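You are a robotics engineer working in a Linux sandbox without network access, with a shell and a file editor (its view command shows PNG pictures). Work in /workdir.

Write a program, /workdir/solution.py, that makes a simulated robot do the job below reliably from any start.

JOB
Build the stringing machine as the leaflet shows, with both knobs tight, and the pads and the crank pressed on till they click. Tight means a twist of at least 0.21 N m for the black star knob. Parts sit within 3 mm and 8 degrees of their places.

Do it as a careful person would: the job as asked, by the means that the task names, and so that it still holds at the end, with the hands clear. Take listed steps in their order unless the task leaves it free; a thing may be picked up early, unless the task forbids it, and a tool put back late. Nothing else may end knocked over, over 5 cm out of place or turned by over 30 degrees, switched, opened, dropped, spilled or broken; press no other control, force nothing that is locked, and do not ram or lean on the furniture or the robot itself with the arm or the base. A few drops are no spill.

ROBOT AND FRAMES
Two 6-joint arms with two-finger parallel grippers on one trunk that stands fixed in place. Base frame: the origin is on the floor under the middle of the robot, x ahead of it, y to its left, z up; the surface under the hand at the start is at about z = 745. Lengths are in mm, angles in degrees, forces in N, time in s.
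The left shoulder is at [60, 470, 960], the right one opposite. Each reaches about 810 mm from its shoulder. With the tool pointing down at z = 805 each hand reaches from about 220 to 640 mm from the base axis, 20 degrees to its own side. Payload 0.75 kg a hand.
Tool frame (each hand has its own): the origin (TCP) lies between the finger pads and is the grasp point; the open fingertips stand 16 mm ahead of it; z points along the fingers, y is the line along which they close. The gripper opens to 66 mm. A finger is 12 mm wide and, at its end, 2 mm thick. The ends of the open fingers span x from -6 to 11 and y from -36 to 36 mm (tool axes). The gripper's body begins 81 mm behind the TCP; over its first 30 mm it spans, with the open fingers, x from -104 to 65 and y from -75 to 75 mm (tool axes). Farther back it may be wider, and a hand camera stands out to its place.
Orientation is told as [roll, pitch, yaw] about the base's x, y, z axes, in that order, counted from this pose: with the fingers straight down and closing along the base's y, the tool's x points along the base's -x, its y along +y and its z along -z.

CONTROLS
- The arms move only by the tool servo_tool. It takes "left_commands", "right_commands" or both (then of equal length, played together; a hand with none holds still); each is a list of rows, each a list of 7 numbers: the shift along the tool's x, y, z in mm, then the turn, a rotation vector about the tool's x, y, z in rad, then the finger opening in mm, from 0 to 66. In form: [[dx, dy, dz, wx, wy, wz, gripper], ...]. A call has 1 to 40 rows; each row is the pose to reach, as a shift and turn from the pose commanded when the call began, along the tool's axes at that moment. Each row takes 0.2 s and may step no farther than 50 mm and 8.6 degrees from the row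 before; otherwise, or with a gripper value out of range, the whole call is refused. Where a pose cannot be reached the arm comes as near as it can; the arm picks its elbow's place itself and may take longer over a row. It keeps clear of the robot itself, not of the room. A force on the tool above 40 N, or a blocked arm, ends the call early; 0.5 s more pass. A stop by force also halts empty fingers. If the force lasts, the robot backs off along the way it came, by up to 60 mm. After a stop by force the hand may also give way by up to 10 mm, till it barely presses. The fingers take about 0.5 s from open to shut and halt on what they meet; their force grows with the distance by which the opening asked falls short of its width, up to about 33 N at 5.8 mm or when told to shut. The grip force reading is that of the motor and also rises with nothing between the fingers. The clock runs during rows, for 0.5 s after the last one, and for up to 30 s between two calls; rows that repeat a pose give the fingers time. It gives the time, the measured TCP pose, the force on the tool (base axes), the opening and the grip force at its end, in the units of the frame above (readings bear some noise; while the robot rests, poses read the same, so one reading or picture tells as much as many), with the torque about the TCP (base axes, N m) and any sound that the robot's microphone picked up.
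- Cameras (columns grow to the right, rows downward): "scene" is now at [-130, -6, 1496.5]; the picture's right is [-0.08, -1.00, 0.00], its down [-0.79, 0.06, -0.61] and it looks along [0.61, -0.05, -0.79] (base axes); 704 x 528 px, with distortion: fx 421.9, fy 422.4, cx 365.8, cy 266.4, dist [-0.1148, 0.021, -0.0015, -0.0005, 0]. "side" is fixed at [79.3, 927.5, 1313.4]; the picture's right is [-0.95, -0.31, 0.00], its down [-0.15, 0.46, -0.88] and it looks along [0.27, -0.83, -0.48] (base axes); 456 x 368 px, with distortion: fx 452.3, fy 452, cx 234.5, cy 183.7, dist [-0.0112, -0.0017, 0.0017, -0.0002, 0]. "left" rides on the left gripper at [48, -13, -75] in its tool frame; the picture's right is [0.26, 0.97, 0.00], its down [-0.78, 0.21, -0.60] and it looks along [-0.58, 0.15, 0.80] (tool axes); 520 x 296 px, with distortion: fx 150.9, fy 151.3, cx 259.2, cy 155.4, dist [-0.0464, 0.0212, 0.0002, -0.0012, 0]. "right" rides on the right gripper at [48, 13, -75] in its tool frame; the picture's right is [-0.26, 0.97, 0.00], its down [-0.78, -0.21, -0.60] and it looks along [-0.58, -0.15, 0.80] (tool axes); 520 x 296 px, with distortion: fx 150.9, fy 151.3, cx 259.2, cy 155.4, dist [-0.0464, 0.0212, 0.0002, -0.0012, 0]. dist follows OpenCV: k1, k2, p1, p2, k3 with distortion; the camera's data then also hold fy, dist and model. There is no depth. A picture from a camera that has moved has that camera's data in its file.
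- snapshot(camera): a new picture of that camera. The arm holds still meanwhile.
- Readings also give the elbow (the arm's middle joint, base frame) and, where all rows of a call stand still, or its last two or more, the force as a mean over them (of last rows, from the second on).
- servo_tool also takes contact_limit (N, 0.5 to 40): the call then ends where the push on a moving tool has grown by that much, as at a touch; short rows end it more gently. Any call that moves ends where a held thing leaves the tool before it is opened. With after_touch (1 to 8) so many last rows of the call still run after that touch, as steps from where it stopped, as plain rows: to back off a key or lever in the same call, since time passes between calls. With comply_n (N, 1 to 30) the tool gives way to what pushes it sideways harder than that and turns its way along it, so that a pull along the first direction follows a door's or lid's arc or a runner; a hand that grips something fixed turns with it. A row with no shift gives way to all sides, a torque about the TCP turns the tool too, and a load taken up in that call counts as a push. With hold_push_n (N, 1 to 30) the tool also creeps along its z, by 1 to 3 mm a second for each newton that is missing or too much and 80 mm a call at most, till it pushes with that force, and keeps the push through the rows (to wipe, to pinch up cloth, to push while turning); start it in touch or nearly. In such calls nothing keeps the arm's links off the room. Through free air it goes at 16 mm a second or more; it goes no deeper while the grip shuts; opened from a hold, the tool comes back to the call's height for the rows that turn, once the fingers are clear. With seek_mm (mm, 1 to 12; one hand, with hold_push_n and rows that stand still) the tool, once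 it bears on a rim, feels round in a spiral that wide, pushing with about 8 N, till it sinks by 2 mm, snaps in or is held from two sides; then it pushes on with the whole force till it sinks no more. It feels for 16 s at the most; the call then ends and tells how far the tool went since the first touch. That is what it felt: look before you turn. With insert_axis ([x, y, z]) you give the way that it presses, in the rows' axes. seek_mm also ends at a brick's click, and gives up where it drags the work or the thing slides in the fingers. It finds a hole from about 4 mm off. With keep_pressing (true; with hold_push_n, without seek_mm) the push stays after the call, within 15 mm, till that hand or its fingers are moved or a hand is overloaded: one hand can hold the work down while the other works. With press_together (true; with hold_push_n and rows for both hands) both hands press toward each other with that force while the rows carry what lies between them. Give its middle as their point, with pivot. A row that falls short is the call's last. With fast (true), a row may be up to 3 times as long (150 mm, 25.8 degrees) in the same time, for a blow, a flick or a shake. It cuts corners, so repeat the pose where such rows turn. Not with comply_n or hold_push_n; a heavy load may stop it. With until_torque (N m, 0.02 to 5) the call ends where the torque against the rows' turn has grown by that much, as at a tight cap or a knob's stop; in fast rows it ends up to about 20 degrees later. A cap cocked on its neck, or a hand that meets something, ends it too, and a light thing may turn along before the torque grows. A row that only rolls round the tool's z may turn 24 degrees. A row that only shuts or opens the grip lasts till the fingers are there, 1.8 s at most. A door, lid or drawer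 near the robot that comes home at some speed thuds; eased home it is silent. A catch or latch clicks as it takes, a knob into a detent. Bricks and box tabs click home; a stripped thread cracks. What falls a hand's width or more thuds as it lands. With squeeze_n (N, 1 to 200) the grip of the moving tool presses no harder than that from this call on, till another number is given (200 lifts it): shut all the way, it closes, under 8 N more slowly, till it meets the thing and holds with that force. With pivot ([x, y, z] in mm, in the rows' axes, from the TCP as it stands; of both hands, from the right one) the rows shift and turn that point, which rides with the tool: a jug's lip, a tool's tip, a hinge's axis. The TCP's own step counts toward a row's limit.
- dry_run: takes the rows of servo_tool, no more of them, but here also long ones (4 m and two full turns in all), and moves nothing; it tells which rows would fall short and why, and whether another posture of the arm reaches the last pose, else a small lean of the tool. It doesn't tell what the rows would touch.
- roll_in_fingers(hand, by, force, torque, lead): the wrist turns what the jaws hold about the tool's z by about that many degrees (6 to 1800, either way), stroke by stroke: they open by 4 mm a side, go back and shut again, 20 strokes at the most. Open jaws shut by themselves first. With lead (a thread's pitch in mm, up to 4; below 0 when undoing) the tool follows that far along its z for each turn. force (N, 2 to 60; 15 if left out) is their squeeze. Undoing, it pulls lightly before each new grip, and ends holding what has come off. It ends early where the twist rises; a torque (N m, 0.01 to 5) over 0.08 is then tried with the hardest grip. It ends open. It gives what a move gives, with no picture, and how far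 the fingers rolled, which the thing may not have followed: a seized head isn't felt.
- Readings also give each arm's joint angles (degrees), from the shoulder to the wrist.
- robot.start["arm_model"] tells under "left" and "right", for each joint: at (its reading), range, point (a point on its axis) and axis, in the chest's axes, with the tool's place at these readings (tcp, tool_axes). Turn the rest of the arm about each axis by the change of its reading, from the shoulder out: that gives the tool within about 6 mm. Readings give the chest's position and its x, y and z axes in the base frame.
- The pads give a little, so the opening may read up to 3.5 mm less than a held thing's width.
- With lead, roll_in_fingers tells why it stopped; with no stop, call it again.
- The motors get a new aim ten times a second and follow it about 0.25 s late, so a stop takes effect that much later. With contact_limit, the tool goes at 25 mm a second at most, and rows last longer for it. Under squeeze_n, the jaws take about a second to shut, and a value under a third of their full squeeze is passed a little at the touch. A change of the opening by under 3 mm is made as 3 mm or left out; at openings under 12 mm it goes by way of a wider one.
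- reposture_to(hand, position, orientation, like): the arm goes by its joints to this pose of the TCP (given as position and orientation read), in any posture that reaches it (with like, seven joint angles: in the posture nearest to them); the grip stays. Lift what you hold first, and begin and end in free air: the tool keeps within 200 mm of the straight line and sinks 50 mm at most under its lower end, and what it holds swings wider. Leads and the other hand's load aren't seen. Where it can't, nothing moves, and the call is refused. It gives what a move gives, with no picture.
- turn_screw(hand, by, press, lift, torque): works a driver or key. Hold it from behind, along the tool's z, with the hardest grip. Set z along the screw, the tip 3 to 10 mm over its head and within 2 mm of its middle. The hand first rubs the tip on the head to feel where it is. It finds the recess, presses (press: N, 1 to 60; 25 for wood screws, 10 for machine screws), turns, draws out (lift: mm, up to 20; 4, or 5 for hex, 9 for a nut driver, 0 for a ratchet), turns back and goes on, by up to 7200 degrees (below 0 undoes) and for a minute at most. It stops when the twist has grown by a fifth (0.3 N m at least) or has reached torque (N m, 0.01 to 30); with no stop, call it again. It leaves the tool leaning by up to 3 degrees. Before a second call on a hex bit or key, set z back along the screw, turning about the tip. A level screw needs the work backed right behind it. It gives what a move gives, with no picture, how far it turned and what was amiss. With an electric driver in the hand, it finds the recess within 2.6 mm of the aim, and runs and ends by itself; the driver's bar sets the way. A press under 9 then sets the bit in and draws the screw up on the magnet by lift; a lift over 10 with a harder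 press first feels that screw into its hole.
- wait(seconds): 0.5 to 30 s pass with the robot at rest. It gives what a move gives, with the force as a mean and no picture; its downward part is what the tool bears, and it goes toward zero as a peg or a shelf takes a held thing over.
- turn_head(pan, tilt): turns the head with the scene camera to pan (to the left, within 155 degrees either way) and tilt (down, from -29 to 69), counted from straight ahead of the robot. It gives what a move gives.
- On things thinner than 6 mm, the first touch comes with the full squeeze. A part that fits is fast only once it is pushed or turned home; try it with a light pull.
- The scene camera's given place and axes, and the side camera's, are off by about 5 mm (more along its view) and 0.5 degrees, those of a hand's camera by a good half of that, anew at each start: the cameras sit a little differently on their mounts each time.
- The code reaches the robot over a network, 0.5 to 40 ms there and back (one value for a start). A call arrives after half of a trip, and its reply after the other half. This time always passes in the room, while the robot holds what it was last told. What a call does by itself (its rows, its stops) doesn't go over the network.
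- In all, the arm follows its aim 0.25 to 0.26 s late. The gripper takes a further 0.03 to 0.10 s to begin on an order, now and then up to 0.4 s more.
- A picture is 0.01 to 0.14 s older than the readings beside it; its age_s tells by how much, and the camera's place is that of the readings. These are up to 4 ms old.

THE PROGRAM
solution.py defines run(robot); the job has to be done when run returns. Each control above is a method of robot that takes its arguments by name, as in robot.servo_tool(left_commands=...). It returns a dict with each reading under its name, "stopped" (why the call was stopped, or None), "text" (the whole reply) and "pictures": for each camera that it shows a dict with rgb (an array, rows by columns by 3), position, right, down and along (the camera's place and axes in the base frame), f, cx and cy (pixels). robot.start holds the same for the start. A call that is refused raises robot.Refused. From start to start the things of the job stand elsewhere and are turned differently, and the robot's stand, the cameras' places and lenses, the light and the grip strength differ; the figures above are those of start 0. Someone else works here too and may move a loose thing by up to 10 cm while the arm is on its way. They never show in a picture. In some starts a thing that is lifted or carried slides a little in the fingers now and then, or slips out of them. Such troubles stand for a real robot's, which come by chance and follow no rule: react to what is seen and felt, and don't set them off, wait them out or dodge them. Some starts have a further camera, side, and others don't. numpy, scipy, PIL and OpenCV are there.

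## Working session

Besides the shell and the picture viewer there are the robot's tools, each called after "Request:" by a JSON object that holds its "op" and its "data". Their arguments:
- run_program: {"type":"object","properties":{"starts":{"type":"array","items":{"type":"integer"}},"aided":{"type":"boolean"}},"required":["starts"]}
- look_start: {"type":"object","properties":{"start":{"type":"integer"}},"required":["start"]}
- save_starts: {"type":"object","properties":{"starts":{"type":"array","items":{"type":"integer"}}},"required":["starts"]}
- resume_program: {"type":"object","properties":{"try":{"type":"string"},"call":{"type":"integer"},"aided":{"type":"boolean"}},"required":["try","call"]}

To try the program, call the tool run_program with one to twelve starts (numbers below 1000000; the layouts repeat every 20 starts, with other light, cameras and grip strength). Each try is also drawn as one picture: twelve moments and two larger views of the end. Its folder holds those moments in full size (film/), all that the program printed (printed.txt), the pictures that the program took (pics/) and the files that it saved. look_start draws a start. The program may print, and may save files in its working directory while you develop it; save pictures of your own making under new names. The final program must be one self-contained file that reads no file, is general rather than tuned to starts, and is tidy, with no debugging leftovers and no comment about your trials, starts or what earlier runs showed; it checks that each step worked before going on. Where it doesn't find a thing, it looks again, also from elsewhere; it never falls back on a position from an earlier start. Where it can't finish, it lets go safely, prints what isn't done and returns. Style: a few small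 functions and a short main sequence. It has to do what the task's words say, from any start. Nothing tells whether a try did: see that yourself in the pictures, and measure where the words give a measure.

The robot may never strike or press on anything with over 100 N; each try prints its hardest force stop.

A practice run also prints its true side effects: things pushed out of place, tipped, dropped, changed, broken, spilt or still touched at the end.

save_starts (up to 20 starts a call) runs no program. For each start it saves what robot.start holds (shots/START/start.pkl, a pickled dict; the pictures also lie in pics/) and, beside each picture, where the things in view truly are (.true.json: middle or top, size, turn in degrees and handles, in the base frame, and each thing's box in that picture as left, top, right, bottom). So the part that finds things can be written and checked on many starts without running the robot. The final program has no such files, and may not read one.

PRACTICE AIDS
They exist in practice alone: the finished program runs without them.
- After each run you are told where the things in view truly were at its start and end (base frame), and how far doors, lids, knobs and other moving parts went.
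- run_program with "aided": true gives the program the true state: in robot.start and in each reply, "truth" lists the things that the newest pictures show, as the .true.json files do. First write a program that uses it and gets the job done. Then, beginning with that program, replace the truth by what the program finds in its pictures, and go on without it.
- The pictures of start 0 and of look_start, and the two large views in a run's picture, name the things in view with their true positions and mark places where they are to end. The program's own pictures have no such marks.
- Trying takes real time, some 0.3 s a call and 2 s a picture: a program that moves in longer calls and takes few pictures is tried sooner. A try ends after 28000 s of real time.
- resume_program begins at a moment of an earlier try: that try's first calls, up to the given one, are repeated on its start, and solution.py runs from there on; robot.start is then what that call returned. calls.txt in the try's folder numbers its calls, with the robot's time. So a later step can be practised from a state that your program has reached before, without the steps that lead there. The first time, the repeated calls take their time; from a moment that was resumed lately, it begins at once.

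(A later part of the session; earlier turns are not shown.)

```bash
cd /workdir && cat src/a_geom.py src/b_view.py
```

```text
import itertools

import cv2
import numpy as np
from scipy.spatial import ConvexHull
from scipy.spatial.transform import Rotation

X, Y, Z = np.eye(3)
DEG = np.pi / 180

# ---------------------------------------------------------------- poses (4 x 4 matrices, mm)


def unit(v):
    return v / np.maximum(np.linalg.norm(v, axis=-1, keepdims=True), 1e-12)


def spin(vector):
    return cv2.Rodrigues(np.asarray(vector, float))[0]


def spin_of(matrix):
    return Rotation.from_matrix(matrix[:3, :3]).as_rotvec()


def pose(place=(0, 0, 0), axes=None):
    out = np.eye(4)
    out[:3, 3] = place
    if axes is not None:
        out[:3, :3] = axes
    return out


def flat(x, y, z, yaw=0.0):
    return pose((x, y, z), spin(Z * yaw))


def inverse(p):
    return pose(-p[:3, :3].T @ p[:3, 3], p[:3, :3].T)


def carry(p, points):
    return np.asarray(points, float) @ p[:3, :3].T + p[:3, 3]


def nudged(p, step):
    """The pose shifted by step[:3] and turned about its own origin by step[3:], in outer axes."""
    return pose(p[:3, 3] + step[:3], spin(step[3:]) @ p[:3, :3])


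def shifted(p, shift):
    return pose(p[:3, 3] + shift, p[:3, :3])


def gap_between(p, origin):
    """The step that nudges origin onto p."""
    return np.r_[p[:3, 3] - origin[:3, 3], spin_of(p[:3, :3] @ origin[:3, :3].T)]


def yaw_of(p):
    return np.arctan2(p[1, 0], p[0, 0])


def wrapped(angle, period=2 * np.pi):
    return (angle + period / 2) % period - period / 2


# ---------------------------------------------------------------- shapes made of convex solids


def circle(radius, at=(0, 0), sides=32):
    angles = (np.arange(sides) + 0.5) * 2 * np.pi / sides
    return radius * (1 + 3.3 / sides ** 2) * np.c_[np.cos(angles), np.sin(angles)] + at


def oblong(x0, x1, y0, y1):
    return np.array([[x0, y0], [x1, y0], [x1, y1], [x0, y1]], float)


def square(side, at=(0, 0)):
    return oblong(-side / 2, side / 2, -side / 2, side / 2) + at


def level(outline, z):
    return np.c_[outline, np.full(len(outline), float(z))]


def prism(outline, z0, z1):
    return np.r_[level(outline, z0), level(outline, z1)]


def rod(radius, z0, z1, at=(0, 0), chamfer=0.0):
    sides = 32 if radius > 9.5 else 16
    body = prism(circle(radius, at, sides), z0, z1 - chamfer)
    return np.r_[body, level(circle(radius - chamfer, at, sides), z1)] if chamfer else body


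class Shape:
    """Convex solids (point sets) and rims (outline, height, facing) that show as edges."""

    def __init__(self, solids, rims=(), spacing=2.5):
        self.solids, lines = [], []
        for points in solids:
            hull = ConvexHull(points)
            planes = hull.equations[np.unique(hull.equations.round(5) + 0.0, axis=0, return_index=True)[1]]
            middle = (points.min(0) + points.max(0)) / 2
            self.solids.append((planes, middle, np.linalg.norm(points - middle, axis=1).max()))
            for i, (corners, others) in enumerate(zip(hull.simplices, hull.neighbors)):
                for k, j in enumerate(others):
                    n0, n1 = hull.equations[i, :3], hull.equations[j, :3]
                    if i < j and n0 @ n1 < 0.9999:
                        a, b = points[np.delete(corners, k)]
                        lines.append((a, b, n0, n1))
        for outline, z, facing in rims:
            ring = level(outline, z)
            lines += [(a, b, Z * facing, Z * 0) for a, b in zip(ring, np.roll(ring, -1, 0))]
        samples = []
        for a, b, n0, n1 in lines:
            length = np.linalg.norm(b - a)
            count = int(np.ceil(length / spacing - 0.01)) or 1
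            samples += [np.r_[a + (b - a) * (k + 0.5) / count, (b - a) / length, n0, n1, length / count]
                        for k in range(count)]
        samples = np.array(samples)
        self.points, self.tangents, self.n0, self.n1 = np.split(samples[:, :12], 4, axis=1)
        self.lengths = samples[:, 12]
        self.sharp = (self.n0 * self.n1).sum(1) < 0.8
        self.hulls = list(solids)
        self.corners = np.vstack(solids)
        self.middle = (self.corners.min(0) + self.corners.max(0)) / 2
        self.radius = np.linalg.norm(self.corners - self.middle, axis=1).max()

    def facing(self, eye, outline=False):
        """Indices of the edge samples on the outline and, unless only that is asked, those facing the eye."""
        sight = unit(eye - self.points)
        f0, f1 = (sight * self.n0).sum(1), (sight * self.n1).sum(1)
        return np.flatnonzero((self.sharp & (np.maximum(f0, f1) > 0.03) & (not outline)) | (f0 * f1 < 0))

    def hides(self, eye, points, margin=-0.25):
        """Which points lie behind the shape, grown by margin, as seen from the eye."""
        rays = points - eye
        span = (rays * rays).sum(1)
        hidden = np.zeros(len(points), bool)

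        def passing(rows, middle, radius):
            along = np.clip(rays[rows] @ (middle - eye) / span[rows], 0, 1)
            miss = eye + rays[rows] * along[:, None] - middle
            return rows[(miss * miss).sum(1) < (radius + 2 * abs(margin)) ** 2]

        close = passing(np.arange(len(points)), self.middle, self.radius)
        for planes, middle, radius in self.solids if len(close) else ():
            rows = passing(close, middle, radius)
            if len(rows):
                slope = rays[rows] @ planes[:, :3].T
                cut = (margin - planes[:, :3] @ eye - planes[:, 3]) / np.where(slope == 0, 1e-9, slope)
                enter = np.where(slope < 0, cut, 0).max(1)
                leave = np.where(slope >= 0, cut, 1).min(1)
                hidden[rows] |= np.maximum(enter, 0) < np.minimum(leave, 1)
        return hidden

    def distance(self, points, within):
        """How near the nearest of the points comes, if nearer than within; below zero inside."""
        points = points[np.linalg.norm(points - self.middle, axis=1) < self.radius + within]
        for planes, middle, radius in self.solids if len(points) else ():
            near = points[np.linalg.norm(points - middle, axis=1) < radius + within]
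            if len(near):
                within = min(within, (near @ planes[:, :3].T + planes[:, 3]).max(1).min())
        return within


def clearance(bodies, others, within=25.0):
    """The least gap between two sets of bodies, up to within."""
    for a, b in itertools.product(bodies, others):
        between = inverse(b.pose) @ a.pose
        if np.linalg.norm(carry(between, a.shape.middle) - b.shape.middle) < a.shape.radius + b.shape.radius + within:
            within = min(within, b.shape.distance(carry(between, a.shape.points), max(within, 0)))
            within = min(within, a.shape.distance(carry(inverse(between), b.shape.points), max(within, 0)))
    return within


# ---------------------------------------------------------------- pictures and edge fitting


class Body:
    """A shape at a pose. sure (6 x 6) weighs a step away from the pose in guess; None fixes the pose."""

    def __init__(self, shape, at, sure=None, margin=-0.25):
        self.shape, self.pose, self.guess, self.sure, self.margin = shape, at, at, sure, margin


def sureness(shift, turn):
    """The weights for spreads in mm and in degrees, each one value or three."""
    return np.diag(1 / np.r_[np.ones(3) * shift, np.ones(3) * turn * DEG] ** 2)


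class View:
    """A picture with its lens and the camera's pose."""

    def __init__(self, picture):
        self.rgb = picture["rgb"]
        self.smooth = cv2.GaussianBlur(self.rgb.astype(np.float32), (0, 0), 0.7)
        self.focal = np.array([picture["f"], picture.get("fy", picture["f"])])
        self.centre = np.array([picture["cx"], picture["cy"]])
        self.dist = np.array(picture.get("dist", np.zeros(5)), float)
        axes = np.array([picture["right"], picture["down"], picture["along"]], float).T
        self.told = pose(picture["position"], Rotation.from_matrix(axes).as_matrix())
        self.pose = self.guess = self.told
        self.sure = None
        self.blockers = []

    def pixels(self, points):
        local = carry(inverse(self.pose), points)
        depth = np.maximum(local[:, 2], 1e-3)
        x, y = local[:, 0] / depth, local[:, 1] / depth
        k1, k2, p1, p2, k3 = self.dist
        r2 = x * x + y * y
        gain = 1 + r2 * (k1 + r2 * (k2 + r2 * k3))
        bent = np.c_[x * gain + 2 * p1 * x * y + p2 * (r2 + 2 * x * x),
                     y * gain + 2 * p2 * x * y + p1 * (r2 + 2 * y * y)]
        return np.clip(bent * self.focal + self.centre, -1e4, 1e4)

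    def rays(self, pixels):
        lens = np.array([[self.focal[0], 0, self.centre[0]], [0, self.focal[1], self.centre[1]], [0, 0, 1]])
        straight = cv2.undistortPointsIter(np.asarray(pixels, float).reshape(-1, 1, 2), lens, self.dist,
                                           None, None, (3, 30, 1e-8)).reshape(-1, 2)
        return np.c_[straight, np.ones(len(straight))] @ self.pose[:3, :3].T

    def on_level(self, pixels, z):
        rays = self.rays(pixels)
        return self.pose[:3, 3] + rays * ((z - self.pose[2, 3]) / rays[:, 2])[:, None]

    def inside(self, pixels, border=3):
        size = np.array(self.rgb.shape[1::-1])
        return ((pixels > border) & (pixels < size - 1 - border)).all(1)

    def colours(self, pixels):
        where = pixels.reshape(len(pixels), -1, 2).astype(np.float32)
        found = cv2.remap(self.smooth, where, None, cv2.INTER_LINEAR, borderMode=cv2.BORDER_REPLICATE)
        return found.reshape(*pixels.shape[:-1], 3)

    def unhidden(self, points, bodies):
        seen = np.ones(len(points), bool)
        for body in bodies:
            back = inverse(body.pose)
            seen &= ~body.shape.hides(carry(back, self.pose[:3, 3]), carry(back, points), body.margin)
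        return seen


class Edges:
    """The edge samples of some bodies that a view shows, and the picture's edges near them."""

    def __init__(self, view, bodies, blockers=(), outline=False):
        self.view, self.bodies = view, bodies
        picks = [body.shape.facing(carry(inverse(body.pose), view.pose[:3, 3]), outline) for body in bodies]
        self.owner = np.concatenate([np.full(len(p), i) for i, p in enumerate(picks)])
        self.index = np.concatenate(picks)
        self.local = np.vstack([b.shape.points[p] for b, p in zip(bodies, picks)])
        steps = np.vstack([b.shape.tangents[p] * b.shape.lengths[p, None] @ b.pose[:3, :3].T
                           for b, p in zip(bodies, picks)])
        points = self.points()
        self.at = view.pixels(points)
        along = (view.pixels(points + 0.1 * steps) - self.at) * 10
        self.normal = unit(along[:, ::-1] * [1, -1])
        self.weight = np.minimum(np.linalg.norm(along, axis=1) / 3, 1)
        self.keep(view.inside(self.at))
        self.keep(view.unhidden(self.points(), [*bodies, *blockers, *view.blockers]))

    def keep(self, rows):
        for name in ("owner", "index", "local", "at", "normal", "weight"):
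            setattr(self, name, getattr(self, name)[rows])

    def points(self):
        poses = np.array([body.pose for body in self.bodies])[self.owner]
        return np.einsum("nij,nj->ni", poses[:, :3, :3], self.local) + poses[:, :3, 3]

    def search(self, reach):
        """Notes each step in colour along the samples' normals, within reach pixels."""
        offsets = np.arange(-np.ceil(reach) - 1.5, np.ceil(reach) + 1.6, 0.5)
        line = self.at[:, None] + self.normal[:, None] * offsets[:, None]
        beside = (self.normal[:, ::-1] * [1, -1])[:, None]
        colours = sum(self.view.colours(line + beside * k) for k in (-1, 0, 1)) / 3
        slope = np.linalg.norm(colours[:, 2:] - colours[:, :-2], axis=2)
        slope /= np.sqrt(colours[:, 1:-1].mean(2) / 150 + 0.25)
        low, mid, high = slope[:, :-2], slope[:, 1:-1], slope[:, 2:]
        self.found = offsets[2:-2] + 0.25 * (low - high) / np.minimum(low - 2 * mid + high, -1e-6)
        self.strength = np.where((mid > low) & (mid >= high), np.clip((mid - 3) / 12, 0, 1), 0)
        self.strength *= np.sqrt(mid / (slope.max(1, keepdims=True) + 1e-6))
        self.found = np.where(self.strength > 0, self.found, 0)

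    def misfit(self, points, tolerance):
        """Each sample's distance from its likeliest edge in pixels, and the trust in that edge."""
        moved = ((self.view.pixels(points) - self.at) * self.normal).sum(1)
        apart = self.found - moved[:, None]
        trust = self.strength / (1 + (apart / tolerance) ** 2) ** 2
        rows, best = np.arange(len(points)), trust.argmax(1)
        return apart[rows, best], trust[rows, best]

    def slopes(self, points):
        """How each sample's pixel moves along its normal for a shift of its point."""
        axes = self.view.pose[:3, :3]
        local = (points - self.view.pose[:3, 3]) @ axes
        scaled = self.normal * self.view.focal / local[:, 2:]
        return np.c_[scaled, -(scaled * local[:, :2]).sum(1) / local[:, 2]] @ axes.T


def equations(found, free, tolerance, arm):
    """The normal equations of the edges for a step of each free thing and, last, of the arm's errors."""
    slots = {id(thing): slice(6 * k, 6 * k + 6) for k, thing in enumerate(free)}
    size = 6 * len(free) + (len(arm.errors) if arm else 0)
    weights, pull = np.zeros((size, size)), np.zeros(size)
    for edges in found:
        points, view = edges.points(), edges.view
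        apart, trust = edges.misfit(points, tolerance)
        slopes, effect = edges.slopes(points), np.zeros((len(points), size))
        for thing, share in [(view, -1)] + [(b, edges.owner[:, None] == k) for k, b in enumerate(edges.bodies)]:
            if id(thing) in slots:
                effect[:, slots[id(thing)]] = share * np.c_[slopes, np.cross(points - thing.pose[:3, 3], slopes)]
        if arm:
            effect[:, 6 * len(free):] = effect[:, slots[id(view)]] @ arm.camera_steps(view.joints)[1]
        weighed = effect.T * (trust * edges.weight / (0.4 + 0.4 * tolerance ** 2))
        weights, pull = weights + weighed @ effect, pull + weighed @ apart
    for thing in free:
        slot = slots[id(thing)]
        weights[slot, slot] += thing.sure
        pull[slot] -= thing.sure @ gap_between(thing.pose, thing.guess)
    if arm:
        weights[6 * len(free):, 6 * len(free):] += np.diag(ERROR_SPREADS ** -2)
        pull[6 * len(free):] -= arm.errors * ERROR_SPREADS ** -2
    return weights, pull


def fit(views, bodies, blockers=(), reaches=(4, 2.5, 1.5), outline=False, arm=None, still=False):
    """Moves the free bodies, the free views unless still, and the arm's errors till model and pictures agree.

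    Gives the covariance of all that was free.
    """
    free = [thing for thing in (*bodies, *(() if still else views)) if thing.sure is not None]
    for reach in reaches:
        found = [edges for edges in (Edges(view, bodies, blockers, outline) for view in views) if len(edges.at)]
        for edges in found:
            edges.search(reach)
        for tolerance in (0.7 * reach, 0.5 * reach, 0.35 * reach):
            weights, pull = equations(found, free, tolerance, arm)
            step = np.linalg.solve(weights, pull)
            for k, thing in enumerate(free):
                thing.pose = nudged(thing.pose, step[6 * k:6 * k + 6])
            if arm:
                arm.correct(step[6 * len(free):], views)
    return np.linalg.inv(weights)


def agreement(views, bodies, blockers=()):
    """The length of model edge that the pictures bear out, and the length in view, in steps of 3 pixels."""
    borne, shown = 0.0, 1e-6
    for view in views:
        edges = Edges(view, bodies, blockers)
        if len(edges.at):
            edges.search(1.5)
            borne += edges.misfit(edges.points(), 1.2)[1] @ edges.weight
            shown += edges.weight.sum()
    return borne, shown
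```

```bash
cd /workdir && cat src/c_kin.py src/d_shapes.py src/e_arm.py
```

```text
# ---------------------------------------------------------------- the arms' kinematics

HAND_LENGTH = 199.7
LINKS = np.array([[0, 0, 0], [60, 0, 300], [0, 0, 0], [0, 0, 300], [0, 0, 0], [0, 0, HAND_LENGTH]])
JOINT_RANGE = np.array([[-175, -104, 2, -175, -105, -175], [175, 70, 178, 175, 126, 175]]) * DEG
POINTING_DOWN = np.diag([-1.0, 1, -1])


def shoulder(side):
    """side is 1 for the left arm and -1 for the right."""
    return np.array([60, 470 * side, 960.0])


def chain(side, joints):
    """The tool's pose, and each joint's axis and a point on it."""
    axes, points, turn, place = [], [], np.eye(3), shoulder(side)
    for axis, angle, link in zip((-side * Z, Y, Y, -side * Z, Y, -side * Z), joints, LINKS):
        axes.append(turn @ axis)
        points.append(place)
        turn = turn @ spin(axis * angle)
        place = place + turn @ link
    return pose(place, turn), np.array(axes), np.array(points)


def joints_for(side, tool):
    """The elbow-up joint angles for a tool pose, or for a stack of them; out of reach, those of the stretched arm."""
    x, y, z = np.moveaxis(tool[..., :3, 3] - HAND_LENGTH * tool[..., :3, 2] - shoulder(side), -1, 0)
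    azimuth, reach = np.arctan2(y, x), np.hypot(x, y)
    upper, crook = np.hypot(60, 300), np.arctan2(60, 300)
    bend = np.arccos(np.clip((reach ** 2 + z ** 2 - upper ** 2 - 300 ** 2) / (600 * upper), -1, 1))
    lift = np.arctan2(reach, z) - np.arctan2(300 * np.sin(bend), upper + 300 * np.cos(bend))
    ca, sa, cp, sp = np.cos(azimuth), np.sin(azimuth), np.cos(lift + bend), np.sin(lift + bend)
    forearm = np.stack([cp * ca, cp * sa, -sp, -sa, ca, 0 * ca, sp * ca, sp * sa, cp], -1).reshape(*x.shape, 3, 3)
    rest = forearm @ tool[..., :3, :3]
    return np.stack([-side * azimuth, lift - crook, bend + crook, -side * np.arctan2(rest[..., 1, 2], rest[..., 0, 2]),
                     np.arccos(np.clip(rest[..., 2, 2], -1, 1)), -side * np.arctan2(rest[..., 2, 1], -rest[..., 2, 0])], -1)


def joint_steps(side, joints, point):
    """The step (6 x 6) that a point riding with the hand makes for each joint's turn."""
    _, axes, points = chain(side, joints)
    return np.c_[np.cross(axes, point - points), axes].T


def pose_as_read(position, orientation):
    return pose(position, Rotation.from_euler("xyz", orientation, degrees=True).as_matrix() @ POINTING_DOWN)


def camera_mount(side):
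    axes = np.array([[side * 0.256, 0.9667, 0], [-0.7755, side * 0.2053, -0.597], [-0.5772, side * 0.1528, 0.8022]])
    return pose((48, -13 * side, -75), Rotation.from_matrix(axes.T).as_matrix())


# ---------------------------------------------------------------- the things of the job

TABLE = 745.0
BOARD = 9.0
DECK = 33.7
BUSH, SPINDLE, POST = (60, 0), (236.5, 0), 150
FORK_PINS = ((42, 70), (42, -70))

SLAB = prism(oblong(-165, 273.7, -59.4, 59.4), 3, DECK)
BASE = Shape(
    [SLAB, rod(7.8, DECK, DECK + 36), rod(10.7, DECK, DECK + 12, BUSH), rod(23.3, DECK, DECK + 6, SPINDLE),
     rod(15.3, DECK, DECK + 46, SPINDLE), rod(5.4, DECK, DECK + 89.5, SPINDLE),
     prism(square(8, SPINDLE), DECK + 89.5, DECK + 100)],
    [(circle(4.3, BUSH, 16), DECK + 12, 1)]
    + [(circle(3.1, (x, y), 8), DECK + 0.5, 1) for x in (-146, 173.3) for y in (-44.8, 44.8)], spacing=4)
BOARDS = {1: Shape([prism(oblong(-165, 165, -99.7, 99.7), 0, BOARD)], spacing=6),
          -1: Shape([prism(oblong(-165, 165, -104.7, 104.7), 0, BOARD)], spacing=6)}


def through(outline, height):
    return [(outline, height, 1), (outline, 0, -1)]


def fork_arm(pin):
    way = unit(np.array([36, np.sign(pin[1]) * 50]))
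    turns = np.linspace(-90, 90, 7) * DEG
    tip = pin + np.outer(np.cos(turns), way * 10.5) + np.outer(np.sin(turns), way[::-1] * [12, -12])
    return prism(np.r_[tip, np.array([[-8, 20], [17, 20]]) * np.sign(pin)], 0, 9.2)


RING = Shape([rod(27, 0, 12)], through(circle(8.3), 12))
BAR = Shape([prism(oblong(-170, 170, -24, 24), 0, 14)]
            + [solid for x in (-POST, POST) for solid in (prism(square(11.7, (x, 0)), 14, 67), rod(3.6, 67, 82, (x, 0)))],
            through(circle(8.3), 14) + through(circle(4.3, (60, 0), 16), 14) + through(circle(4.3, (-60, 0), 16), 14),
            spacing=3)
PIN = Shape([rod(10, 22.3, 42, chamfer=1.1), rod(3.8, 0, 22.3)])
TOWER = Shape([prism(square(40), 0, 45)], through(square(13), 45))
FORK = Shape([prism(square(39.8), 0, 9.2), prism(oblong(-36, -20, -14, 14), 0, 9.2)]
             + [solid for pin in FORK_PINS for solid in (fork_arm(pin), rod(3.7, 9.2, 22, pin))], through(square(13), 9.2))
KNOB = Shape([prism(15.5 * np.c_[np.cos(np.arange(6) * 60 * DEG), np.sin(np.arange(6) * 60 * DEG)], 5.5, 21.7),
              rod(8.9, 0, 5.5)])
PAD = Shape([rod(9, 0, 20, chamfer=1.4)], [(circle(4, sides=16), 0, -1)])
WHEEL = Shape([rod(26, 0, 10.2)], through(circle(6.6, sides=16), 10.2))
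DRUM = Shape([rod(22, 0, 4), rod(15, 4, 30), rod(22, 30, 34)], through(circle(6.1, sides=16), 34))
CRANK = Shape([prism(square(21.6), 0, 12.3), prism(oblong(10.8, 59.6, -6.5, 6.5), 0, 9.5), rod(8, 9.5, 40, (50, 0), 1.3)],
              through(square(9), 12.3))
HOLDER = Shape([rod(10.6, 0, 23.7)], [(circle(5.7, sides=16), 23.7, 1)])

FINGER = np.array([[10.5, 0, 16], [1, 0, 16], [10.5, 2, 16], [1, 2, 16], [27, 0, -42], [27, 10, -42], [-20, 0, -50],
                   [-20, 18, -50], [20, 20, -40]])
KNUCKLE = np.array([[x, y, z] for y in (0, 26) for x, z in
                    ((29, -46), (31, -52), (28, -58), (22, -81), (-24, -81), (-24, -50), (24, -42))])
FINGERS = {side: Shape([FINGER * [1, side, 1], KNUCKLE * [1, side, 1]], spacing=4) for side in (1, -1)}
HOUSING = Shape([prism(oblong(-30, 30, -75, 75), -104, -81), prism(oblong(-32, 32, -40, 40), -225, -104),
                 prism(oblong(30, 65, -28, 28), -100, -66),
                 np.array([[x, y, z] for y in (-23, 23) for x, z in ((-30, -100), (-103, -94), (-113, -117), (-74, -137), (-30, -125))])],
                spacing=6)
PLATE = Shape([prism(oblong(-100, 181, -630, 630), 700, 834)], spacing=12)
LEAFLET = Shape([np.array([[x, y, z] for x in (-170, 320) for y, z in ((165, 0), (265, 290), (400, 0))])], spacing=12)


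# ---------------------------------------------------------------- an arm that learns its own errors

OPEN = 66.0
FRICTION = np.array([0.3, 0.55, 0.4, 0.15, 0.15, 0.25]) * DEG
STIFFNESS = np.array([60, 130, 130, 25, 40, 25])
ERROR_SPREADS = np.r_[[2.5 * DEG] * 6, 9, 9, 7, [0.5 * DEG] * 3, [2.5] * 3, [0.4 * DEG] * 3]


def sag(side, joints, load=0.0):
    """How far the soft joints give way under the arm's own weight and a load in N."""
    tool, axes, points = chain(side, joints)
    out = (points - points[0])[:, :2] @ [np.cos(joints[0]), -side * np.sin(joints[0])]
    torques = (np.cross(tool[:3, 3] - points, -Z * load) * axes).sum(1) / 1000
    return np.array([0, out[4] / 400, (out[4] - out[2]) / 545, 0, 0, 0]) * DEG + torques / STIFFNESS


class Arm:
    """One arm. Tool poses are true ones, in the frame in which the table and the machine's base are placed.

    errors holds the joints' offsets, the step of the arm's foot and the step of the camera on its mount.
    """

    def __init__(self, robot, name):
        self.robot, self.name, self.side = robot, name, 1 if name == "left" else -1
        self.errors = np.zeros(18)
        self.opening, self.way, self.trim = OPEN, np.ones(6), np.zeros(6)
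        self.held, self.in_hand, self.load = None, None, 0.0
        self.note(robot.start)
        self.aim = self.joints
        camera = chain(self.side, self.joints)[0] @ camera_mount(self.side)
        self.picture_offset = np.array(robot.start["pictures"][name]["position"]) - camera[:3, 3]

    def note(self, reply):
        self.reply = reply
        self.joints = joints_for(self.side, pose_as_read(self.reading("position"), self.reading("orientation")))
        self.gap = self.reading("finger_gap")

    def reading(self, what):
        return self.reply[f"{self.name}_{what}"]

    def foot(self):
        place = pose(shoulder(self.side))
        return nudged(place, self.errors[6:12]) @ inverse(place)

    def mount(self):
        return nudged(camera_mount(self.side), self.errors[12:])

    def tool(self, joints=None):
        return self.foot() @ chain(self.side, (self.joints if joints is None else joints) + self.errors[:6])[0]

    def joints_to(self, tool):
        return joints_for(self.side, inverse(self.foot()) @ tool) - self.errors[:6]

    def camera_steps(self, joints):
        """The camera's pose, and its step (6 x 18) for each of the errors."""
        tool = self.tool(joints)
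        camera = tool @ self.mount()
        foot = np.eye(6)
        foot[:3, 3:] = np.cross(np.eye(3), camera[:3, 3] - shoulder(self.side)).T
        turns = joint_steps(self.side, joints + self.errors[:6], camera[:3, 3] - self.errors[6:9])
        return camera, np.c_[turns, foot, np.kron(np.eye(2), tool[:3, :3])]

    def look(self):
        view = View(self.robot.snapshot(camera=self.name)["pictures"][self.name])
        view.joints = joints_for(self.side, shifted(view.told, -self.picture_offset) @ inverse(camera_mount(self.side)))
        view.gap = self.gap
        self.place_view(view)
        return view

    def place_view(self, view, rest=np.zeros(6)):
        """Sets the view's pose by what the arm has learnt, but for the step in rest."""
        view.tool = self.tool(view.joints)
        view.guess, view.sure = view.tool @ self.mount(), sureness(0.4, 0.12)
        view.pose = nudged(view.guess, rest)
        view.blockers = [Body(FINGERS[s], view.tool @ pose((0, s * view.gap / 2, 0)), margin=2.5) for s in (1, -1)]

    def correct(self, step, views):
        self.errors = self.errors + step
        for view in views:
            self.place_view(view, gap_between(view.pose, view.guess))

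    def send(self, aims, openings=None, **options):
        """One call of servo_tool through the commanded joint angles in aims."""
        start = inverse(chain(self.side, self.aim)[0])
        steps = [start @ chain(self.side, aim)[0] for aim in aims]
        openings = [self.opening] * len(aims) if openings is None else openings
        rows = [[*map(float, np.r_[step[:3, 3], spin_of(step), opening])] for step, opening in zip(steps, openings)]
        self.note(self.robot.servo_tool(**{f"{self.name}_commands": rows}, **options))
        self.aim, self.opening = aims[-1], openings[-1]
        if self.reply["stopped"] or "hold_push_n" in options:
            self.aim = self.joints
        return self.reply

    def aims_for(self, path):
        """Commands that lead the joints along the path in spite of sag and friction."""
        aims, last = [], self.joints
        for joints in path:
            moving = abs(joints - last) > 0.2 * DEG
            self.way, last = np.where(moving, np.sign(joints - last), self.way), np.where(moving, joints, last)
            aims.append(joints - sag(self.side, joints, self.load) + self.trim + FRICTION * self.way)
        return aims

    def follow(self, corners, pace=1.0):
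        """Goes through the joint angles in corners, gently at both ends. False if it was stopped."""
        corners = np.array([self.joints, *corners])
        lengths = [max(abs(b - a).max() / (6 * DEG), abs(b - a).sum() / (7 * DEG),
                       np.linalg.norm(gap_between(self.tool(b), self.tool(a))[:3]) / 32, 1e-3)
                   for a, b in zip(corners, corners[1:])]
        marks = np.r_[0, np.cumsum(lengths)] / pace
        count = int(np.ceil(marks[-1])) + 2
        speeds = np.minimum(1, np.minimum(np.arange(count) + 1, count - np.arange(count)) / 2.5)
        times = np.cumsum(speeds) / speeds.sum() * marks[-1]
        aims = self.aims_for(np.array([np.interp(times, marks, column) for column in corners.T]).T)
        for first in range(0, count, 22):
            if self.send(aims[first:first + 22])["stopped"]:
                return False
        return True

    def slide_to(self, tool, pace=0.4):
        """Moves the tool in a straight line."""
        here = self.tool()
        step = gap_between(tool, here)
        count = int(np.linalg.norm(step[:3]) / 25) + 1
        return self.follow([self.joints_to(nudged(here, step * (k + 1) / count)) for k in range(count)], pace)

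    def settle(self, tool, within=1.0, coming=-Z, tries=5):
        """Backs off a little and comes again till the tool rests at the pose. Gives the miss in mm."""
        goal = self.joints_to(tool)
        way = np.where(goal - self.joints_to(shifted(tool, -coming * 10)) < -0.05 * DEG, -1, 1)
        for attempt in range(tries + 1):
            step = gap_between(self.tool(), tool)
            miss = np.linalg.norm(step * [1, 1, 0.6, 40, 40, 40])
            if miss < within or attempt == tries:
                return miss
            error = goal - self.joints
            self.trim = self.trim + error * np.where(abs(error) > 0.35 * DEG, 0.8, 0.4)
            self.send(self.aims_for([goal - way * DEG * back for back in (0.7, 0.7, 0.45, 0.2, 0.0)]))

    def jump_to(self, joints):
        """Goes by the joints in free air, which also makes the commanded pose known again."""
        self.aim, self.trim = joints - sag(self.side, joints, self.load), np.zeros(6)
        tool = chain(self.side, self.aim)[0]
        turns = Rotation.from_matrix(tool[:3, :3] @ POINTING_DOWN).as_euler("xyz", degrees=True)
        self.note(self.robot.reposture_to(hand=self.name, position=tool[:3, 3].tolist(), orientation=turns.tolist(),
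                                          like=np.insert(self.aim / DEG, 2, 0).tolist()))

    def fingers_to(self, opening, **options):
        return self.send([self.aim] * 2, [opening] * 2, **options)
```

```bash
cd /workdir && cat src/f_base.py src/g_world.py src/h_kinds.py src/i_plan.py
```

```text
# ---------------------------------------------------------------- the machine's base as a landmark


def blue_of(view):
    red, green, blue = np.moveaxis(view.smooth, 2, 0)
    return (blue > 1.12 * red + 2) & (blue > 1.04 * green)


def largest(mask):
    count, labels, stats, _ = cv2.connectedComponentsWithStats(mask.astype(np.uint8))
    return labels == 1 + stats[1:, cv2.CC_STAT_AREA].argmax() if count > 1 else mask


def find_base(view):
    """The base as a scene picture shows it, or None."""
    mask = largest(cv2.morphologyEx(blue_of(view).astype(np.uint8), cv2.MORPH_OPEN, np.ones((5, 5))))
    if mask.sum() < 500:
        return None
    spots = view.on_level(np.argwhere(mask)[::3, ::-1], TABLE + 25)[:, :2]
    middle = spots.mean(0)
    way = np.linalg.eigh(np.cov(spots.T))[1][:, 1]
    tries = []
    for along in (way, -way):
        base = Body(BASE, flat(*(middle - 57 * along), TABLE, np.arctan2(along[1], along[0])),
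                    sureness([20, 20, 0.01], [0.001, 0.001, 5]))
        fit([view], [base], reaches=(9, 6, 4, 2.5, 1.5))
        tries.append((np.divide(*agreement([view], [base])), base.pose))
    share, place = max(tries, key=lambda t: t[0])
    return Body(BASE, place) if share > 0.3 else None


def table_grey(view, base):
    """The table's colour in a picture, taken beside the base and beyond the boards."""
    spots = carry(base.pose, [(x, y, 0) for x in range(-150, 280, 15) for y in (-150, -120, -90, 90, 120, 150)]
                  + [(x, y, 0) for x in (-470, -440, 560, 590) for y in range(-160, 180, 15)])
    pixels = view.pixels(spots)
    seen = view.inside(pixels) & view.unhidden(spots, [base, *view.blockers])
    colours = view.colours(pixels[seen]) if seen.sum() > 5 else view.smooth.reshape(-1, 3)[::50]
    plain = colours[(colours[:, 0] < 1.45 * colours[:, 2]) & (colours[:, 2] < 1.1 * colours[:, 0]) & (colours[:, 1] > 60)]
    return np.median(plain if len(plain) else colours, axis=0)


def wood_of(view, base):
    red, green, blue = np.moveaxis(view.smooth / table_grey(view, base), 2, 0)
    return (red > 1.45 * blue) & (red < 1.5 * green) & (red > 0.4)


def find_boards(view, base):
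    """The two boards at the ends of the base, each anchored at its far inner corner."""
    wood = wood_of(view, base)
    pixels = np.argwhere(cv2.morphologyEx(wood.astype(np.uint8), cv2.MORPH_OPEN, np.ones((3, 3))))[:, ::-1]
    spots = view.on_level(pixels, TABLE + BOARD)[:, :2] - base.pose[:2, 3]
    boards = []
    for side, shape in BOARDS.items():
        near = (abs(spots[:, 0]) < 260) & (abs(spots[:, 1] - (300 if side > 0 else -410)) < 170)
        mask = np.zeros_like(wood)
        mask[pixels[near, 1], pixels[near, 0]] = True
        top = view.on_level(np.argwhere(largest(mask))[:, ::-1], TABLE + BOARD)
        if len(top) > 1000:
            yaw = wrapped(cv2.minAreaRect(top[:, :2].astype(np.float32))[2] * DEG, 90 * DEG)
            corner = np.percentile(top @ spin(Z * yaw) * [1, -side, 1], 99.5, axis=0)
            middle = spin(Z * yaw) @ ((corner - shape.corners.max(0)) * [1, -side, 0])
            boards.append(Body(shape, flat(*middle[:2], TABLE, yaw), sureness([10, 10, 0.01], [0.001, 0.001, 3])))
    if boards:
        fit([view], boards, [base], (6, 4, 2.5, 1.5))
    return boards


def hand_axes(arm, spot, out=0.0, aside=0.0, roll=0.0):
    """Tool axes over a spot, the fingers leaning out from the shoulder and aside, rolled about them (degrees)."""
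    away = spot - shoulder(arm.side)
    return (spin(Z * np.arctan2(away[1], away[0])) @ spin(np.array([aside, -out, 0]) * DEG)
            @ spin(Z * roll * DEG) @ POINTING_DOWN)


def looking(arm, spot, axes, distance):
    """The tool pose with these axes from which the hand camera sees the spot clear of the fingers."""
    sight = unit(np.array([-0.22, 0.06 * arm.side, 1]))
    return pose(spot - axes @ (sight * distance + camera_mount(arm.side)[:3, 3]), axes)


def leeway(joints):
    """How many degrees the joints have left before the ends of their useful ranges."""
    return np.minimum(joints / DEG - [-75, -85, 26, -125, 12, -168], [105, 66, 168, 125, 121, 168] - joints / DEG).min(-1)


def in_reach(arm, tool):
    joints = arm.joints_to(tool)
    return joints if leeway(joints) > 2 else None


def parked(side):
    axes = spin(Z * side * 40 * DEG) @ POINTING_DOWN
    return joints_for(side, pose((275, 650 * side, 1010), axes))


def calibration_views(arm, base, turn):
    """Hand pictures of the base and the nearer board from many sides."""
    near = np.array([-100, 0, DECK]) if arm.side > 0 else np.array([190, 0, DECK])
    views = []
    for along, across, out, aside, roll, distance in (
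            (-190, 70, 15, 10, 90, 270), (-190, -60, -10, -15, 0, 260), (-170, -120, -5, 10, -110, 260),
            (-150, 60, 25, 15, -60, 270), (0, 0, 20, 20, -130, 260), (100, 0, 35, -15, -60, 250),
            (100, 0, 35, 10, 30, 240), (0, 0, 15, -20, 130, 250), (0, 0, 15, 0, 60, 290), (-60, -130, 5, 0, 0, 260)):
        spot = carry(base.pose, near + [arm.side * along, across, 0])
        tools = [looking(arm, spot, hand_axes(arm, spot, lean, aside, roll + turn), distance) for lean in range(out, 60, 5)]
        for joints in [j for j in (in_reach(arm, tool) for tool in tools) if j is not None][:1]:
            arm.follow([joints])
            views.append(arm.look())
    return views


def calibrate(arm, views, base, boards):
    """Fits the arm's errors, first to the blue and wooden patches and then to all edges. Tells if that worked."""
    arm.errors, pictures = np.zeros(18), [view.smooth for view in views]
    for view in views:
        arm.place_view(view)
        patches = np.dstack([wood_of(view, base), np.zeros(view.rgb.shape[:2]), blue_of(view)])
        view.smooth = cv2.GaussianBlur(patches.astype(np.float32) * 120, (0, 0), 1.0)
    outlines = [Body(Shape([SLAB], spacing=8), base.pose)] + [Body(board.shape, board.pose) for board in boards]
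    fit(views, outlines, (), (28, 20, 14, 9, 6), True, arm)
    for view, picture in zip(views, pictures):
        view.smooth = picture
    fit(views, [base, *boards], (), (5, 3.5, 2.5, 2, 1.5), arm=arm)
    return np.median([np.divide(*agreement([view], [base, *boards])) for view in views]) > 0.48


# ---------------------------------------------------------------- the workplace and moves through it


class Setback(Exception):
    """A step did not work out and has to be tried anew."""


def hand_at(tool, opening):
    return [Body(HOUSING, tool)] + [Body(FINGERS[s], tool @ pose((0, s * opening / 2, 0))) for s in (1, -1)]


class World:
    """The arms, the fixed things, and the parts as far as they have been seen."""

    def __init__(self, robot):
        self.robot, self.arms = robot, [Arm(robot, "left"), Arm(robot, "right")]
        self.base, self.boards, self.furniture, self.loose, self.built = None, [], [], [], []

    def things(self, without=()):
        return [b for b in (self.base, *self.boards, *self.loose, *self.built) if b not in without]

    def room(self, bodies, without=(), within=25.0):
        """The least gap between the bodies and everything else."""
        lowest = min(carry(body.pose, body.shape.corners)[:, 2].min() for body in bodies)
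        return clearance(bodies, self.things(without) + self.furniture, min(within, lowest - TABLE))

    def moving_with(self, arm, tool):
        return hand_at(tool, arm.opening) + ([Body(arm.held.shape, tool @ arm.in_hand)] if arm.held else [])

    def raised(self, arm, joints, by):
        """The joint angles with the wrist swung up about the shoulder."""
        angle = by / np.linalg.norm(chain(arm.side, joints)[2][4] - shoulder(arm.side))
        lifted = joints + np.array([0, -angle, 0, 0, angle * np.cos(joints[3]), 0])
        return np.clip(lifted, JOINT_RANGE[0] + 7 * DEG, JOINT_RANGE[1] - 7 * DEG)

    def route_room(self, arm, corners, enough):
        least = enough
        for a, b in zip(corners, corners[1:]):
            count = int(abs(b - a).sum() / (5 * DEG)) + 2
            for k in range(1, count):
                least = self.room(self.moving_with(arm, arm.tool(a + (b - a) * k / count)), [arm.held], least)
        return least

    def travel(self, arm, goal):
        """Takes the arm to the joint angles in goal by the lowest route that keeps clear."""
        for other in self.arms:
            if other is not arm and abs(other.joints - parked(other.side)).max() > 10 * DEG:
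                self.park(other)
        ends = [self.room(self.moving_with(arm, arm.tool(joints)), [arm.held], 28) for joints in (arm.joints, goal)]
        best = None
        for height in (0, 930, 980, 1040, 1100):
            corners = [self.raised(arm, joints, height - arm.tool(joints)[2, 3])
                       for joints in (arm.joints, goal) if arm.tool(joints)[2, 3] < height] + [goal]
            room = self.route_room(arm, [arm.joints, *corners], min(ends))
            if best is None or room > best[0] + 1:
                best = room, corners
            if room >= min(ends) - 1:
                break
        if not arm.follow(best[1], 0.7 if arm.held else 1.0):
            raise Setback(f"the {arm.name} arm was stopped on its way")

    def park(self, arm):
        corners = [self.raised(arm, arm.joints, max(0.0, 1010 - arm.tool()[2, 3])), parked(arm.side)]
        arm.follow(corners)

    def look_at(self, arm, spot, distance=170, earlier=(), wanted=None, without=()):
        """Takes a hand picture of the spot, along the wanted sight or from another side than the earlier views."""
        others = [unit(spot - view.pose[:3, 3]) for view in earlier]
        choices = []
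        for out, aside, roll, far in itertools.product(range(-30, 61, 15), (-36, -18, 0, 18, 36), range(-150, 151, 50), (0, 50)):
            tool = looking(arm, spot, hand_axes(arm, spot, out, aside, roll), distance + far)
            joints = in_reach(arm, tool)
            if joints is not None:
                eye = carry(tool, camera_mount(arm.side)[:3, 3])
                sight = unit(spot - eye)
                cost = abs(joints - arm.joints).max() * 0.3 + far / 60 + 4 * max(0, 0.8 + sight[2])
                cost += sum(12 * max(0, sight @ other - 0.78) for other in others)
                choices.append((cost + (0 if wanted is None else 12 * (1 - sight @ wanted)), joints, tool, eye))
        for _, joints, tool, eye in sorted(choices, key=lambda choice: choice[0]):
            blocked = any(b.shape.hides(carry(inverse(b.pose), eye), carry(inverse(b.pose), [spot + Z * 5]), 4)[0]
                          for b in self.things(without) + self.furniture if b not in self.boards and b is not self.base)
            if not blocked and self.room(self.moving_with(arm, tool), [arm.held]) > 18:
                self.travel(arm, joints)
                return arm.look()
        raise Setback(f"the {arm.name} hand can't look at {spot.round()}")

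    def scene(self, pan=0):
        """A picture from the head with the arms out of the way, set right by the base and the boards."""
        self.robot.turn_head(pan=pan, tilt=52)
        view = View(self.robot.snapshot(camera="scene")["pictures"]["scene"])
        if self.base:
            view.sure, view.blockers = sureness(5, 0.5), self.furniture[:1]
            fit([view], [self.base, *self.boards], (), (5, 3, 2, 1.5))
        return view

    def get_bearings(self):
        """Finds the base and the boards and calibrates both arms. Gives the pictures taken."""
        for arm in self.arms:
            arm.jump_to(parked(arm.side))
        for pan in (0, 15, -15, 30, -30):
            view = self.scene(pan)
            self.base = find_base(view)
            if self.base:
                break
        else:
            raise Setback("the machine's base is not to be seen")
        self.boards = find_boards(view, self.base)
        views = []
        for arm in self.arms:
            taken = []
            for turn in (0, 25, -25):
                taken += calibration_views(arm, self.base, turn)
                self.park(arm)
                if calibrate(arm, taken, self.base, self.boards):
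                    break
            else:
                raise Setback(f"the {arm.name} camera's pictures don't fit the base")
            views += taken
        for board in self.boards:
            board.sure = None
        foot = (self.arms[0].errors[6:9] + self.arms[1].errors[6:9]) / 2
        self.furniture = [Body(PLATE, pose(foot)), Body(LEAFLET, self.base.pose)]
        return views


# ---------------------------------------------------------------- kinds of parts and where to take them

PAD_MIDDLE = 4.5
FINGER_TIP = 16.0


def grip_at(spot, across, width, depths, cost=0.0, flips=(1,)):
    """Grips (tool pose in the part's frame, width, cost) that close across a spot, coming from all sides."""
    across = np.array(across, float)
    for flip, angle, (rank, depth) in itertools.product(flips, range(0, 360, 10), enumerate(depths)):
        along = spin(across * angle * DEG) @ -Z
        axes = np.array([np.cross(across * flip, along), across * flip, along]).T
        yield pose(spot - axes @ [PAD_MIDDLE, 0, FINGER_TIP - depth], axes), width, cost + 0.7 * rank


class Kind:
    """turns is how many times the part looks the same in a full turn; rests are the turns that it can lie in."""

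    def __init__(self, name, shape, turns, grips, rests):
        self.name, self.shape, self.turns, self.rests = name, shape, turns, [np.eye(3), *rests]
        own = [Body(shape, np.eye(4))]
        grips = [grip for grip in itertools.chain(*grips) if clearance(hand_at(grip[0], grip[1] + 7), own, 3) > 1.5]
        self.grips, self.widths, self.costs = (np.array(column) for column in zip(*grips))
        self.likes = np.array([flat(0, 0, 0, 2 * np.pi * k / turns) for k in range(turns)])


ROUND, BOTH = 24, (1, -1)
ON_SIDE, ON_HEAD = spin(Y * 90 * DEG), spin(Y * 180 * DEG)
KINDS = {kind.name: kind for kind in (
    Kind("ring", RING, ROUND, [grip_at((0, 0, 6), Y, 54, (4, 2.5, 1))], []),
    Kind("bar", BAR, 2, [grip_at((0, 0, 7), Y, 48, (5, 3.5, 2))], []),
    Kind("pin", PIN, ROUND, [grip_at((0, 0, 32), Y, 20, (9, 7, 4))], [spin(Y * 75 * DEG), ON_HEAD]),
    Kind("tower", TOWER, 4, [grip_at((0, 0, 27), Y, 40, (12, 8))], [ON_SIDE]),
    Kind("fork", FORK, 1, [grip_at((-8, 0, 4.6), X, 56, (3, 1.5), 0, BOTH),
                           grip_at((-29, 0, 4.6), Y, 28, (3, 1.5), 12, BOTH)], []),
    Kind("knob", KNOB, 6, [grip_at((0, 0, 14), Y, 27, (8, 5)), grip_at((0, 0, 14), X, 31, (8, 5), 6)],
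         [ON_SIDE @ spin(Z * 90 * DEG), ON_HEAD]),
    Kind("pad", PAD, ROUND, [grip_at((0, 0, 11), Y, 18, (7, 5, 3))], [ON_SIDE, ON_HEAD]),
    Kind("wheel", WHEEL, ROUND, [grip_at((0, 0, 5), Y, 54, (3.5, 2, 0.5))], []),
    Kind("drum", DRUM, ROUND, [grip_at((0, 0, 17), Y, 44, (15, 12))], [ON_SIDE]),
    Kind("crank", CRANK, 1, [grip_at((0, 0, 6), Y, 22, (4, 2.5), 0, BOTH), grip_at((50, 0, 26), X, 16, (7, 5, 3), 8, BOTH),
                             grip_at((50, 0, 26), Y, 16, (7,), 8, BOTH)],
         [spin(X * 90 * DEG), spin(X * -90 * DEG)]))}


class Part(Body):
    def __init__(self, kind, at):
        super().__init__(kind.shape, at)
        self.kind, self.views = kind, []


# ---------------------------------------------------------------- choosing grips

HAND_CORNERS = np.vstack([carry(body.pose, body.shape.corners) for body in hand_at(np.eye(4), 50)])


class Station:
    """A place for a part in its equally good poses, and the cost of each arm's each grip there.

    The costs first count the arm's posture only; check adds what the things nearby take of the room.
    """

    def __init__(self, world, part, poses, rise, taking, grips=None):
        self.world, self.part, self.poses, self.rise, self.taking = world, part, poses, rise, taking
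        self.tools = poses[:, None] @ (part.kind.grips if grips is None else grips)
        lean = np.degrees(np.arccos(np.clip(-self.tools[..., 2, 2], -1, 1)))
        lowest = (self.tools[..., 2, :3] @ HAND_CORNERS[ConvexHull(HAND_CORNERS).vertices].T).min(-1) + self.tools[..., 2, 3]
        self.costs = np.full((2, *lean.shape), np.inf)
        fair = (lean < 72) & (lowest > TABLE + 0.8)
        for costs, arm in zip(self.costs, world.arms):
            low, high = arm.joints_to(self.tools[fair]), arm.joints_to(self.tools[fair] + pose(Z * rise) - np.eye(4))
            spare = np.minimum(leeway(low), leeway(high))
            strain = np.maximum(0, 1 - spare / 20) ** 2 * 8 + np.maximum(0, 55 - low[:, 2] / DEG) / 8 + abs(low[:, 5]) / 3
            costs[fair] = np.where(spare > 0, strain + (lean[fair] / 22) ** 2, np.inf)
        self.openings = {}

    def check(self, index, width):
        """Finds the best opening for one arm, pose and grip, and charges for a lack of room."""
        tool, best = self.tools[index[1:]], (np.inf, None)
        for extra, charge in ((18, 0), (12, 1), (7, 4)) if self.taking else ((9, 0),):
            opening = min(width + extra, OPEN)
            housing, *fingers = hand_at(tool, opening)
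            wide = self.world.room([housing], [self.part], 16)
            flanks = [Body(finger.shape, shifted(finger.pose, Z * up)) for finger in fingers for up in (3, 12, 24)]
            beside = self.world.room(flanks, [self.part], 3.8) if wide > 4 else 0
            if beside > 1.5 and self.world.room(fingers, [self.part], 1) > 0.6:
                around = clearance(fingers, [b for b in self.world.loose if b is not self.part], 8)
                best = min(best, (charge + (16 - wide) ** 2 / 20 + (3.8 - beside) * 3 + (8 - around) ** 2 / 8, opening))
            if wide <= 4 or best[0] <= charge + 1:
                break
        self.costs[index] += best[0]
        self.openings[index] = best[1]

    def choice(self, arm, grip):
        return arm, int(self.costs[arm, :, grip].argmin()), grip


def best_chain(source, goal, stops):
    """The cheapest legs (from, to, arm, grip) that take a part to its goal, set down at stops on the way."""
    kind = source.part.kind
    least = {station: station.costs.min(1) for station in (source, goal, *stops)}
    while True:
        ahead = [(least[goal] + kind.costs, None)]
        for _ in range(2 if stops else 0):
            table = np.array([least[stop] for stop in stops])
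            onward = table + (table + ahead[-1][0]).min((1, 2), keepdims=True) + 12
            ahead.append((onward.min(0) + kind.costs / 4, onward.argmin(0)))
        totals = [(least[source] + cost).min() for cost, _ in ahead]
        if np.isinf(min(totals)):
            return np.inf, []
        legs, here = [], source
        for cost, via in ahead[int(np.argmin(totals))::-1]:
            arm, grip = np.unravel_index((least[here] + cost).argmin(), cost.shape)
            legs.append((here, goal if via is None else stops[via[arm, grip]], int(arm), int(grip)))
            here = legs[-1][1]
        unchecked = [(station, station.choice(*leg[2:])) for leg in legs for station in leg[:2]
                     if station.choice(*leg[2:]) not in station.openings]
        if not unchecked:
            return min(totals), legs
        station, index = unchecked[0]
        station.check(index, kind.widths[index[2]])
        least[station] = station.costs.min(1)
```

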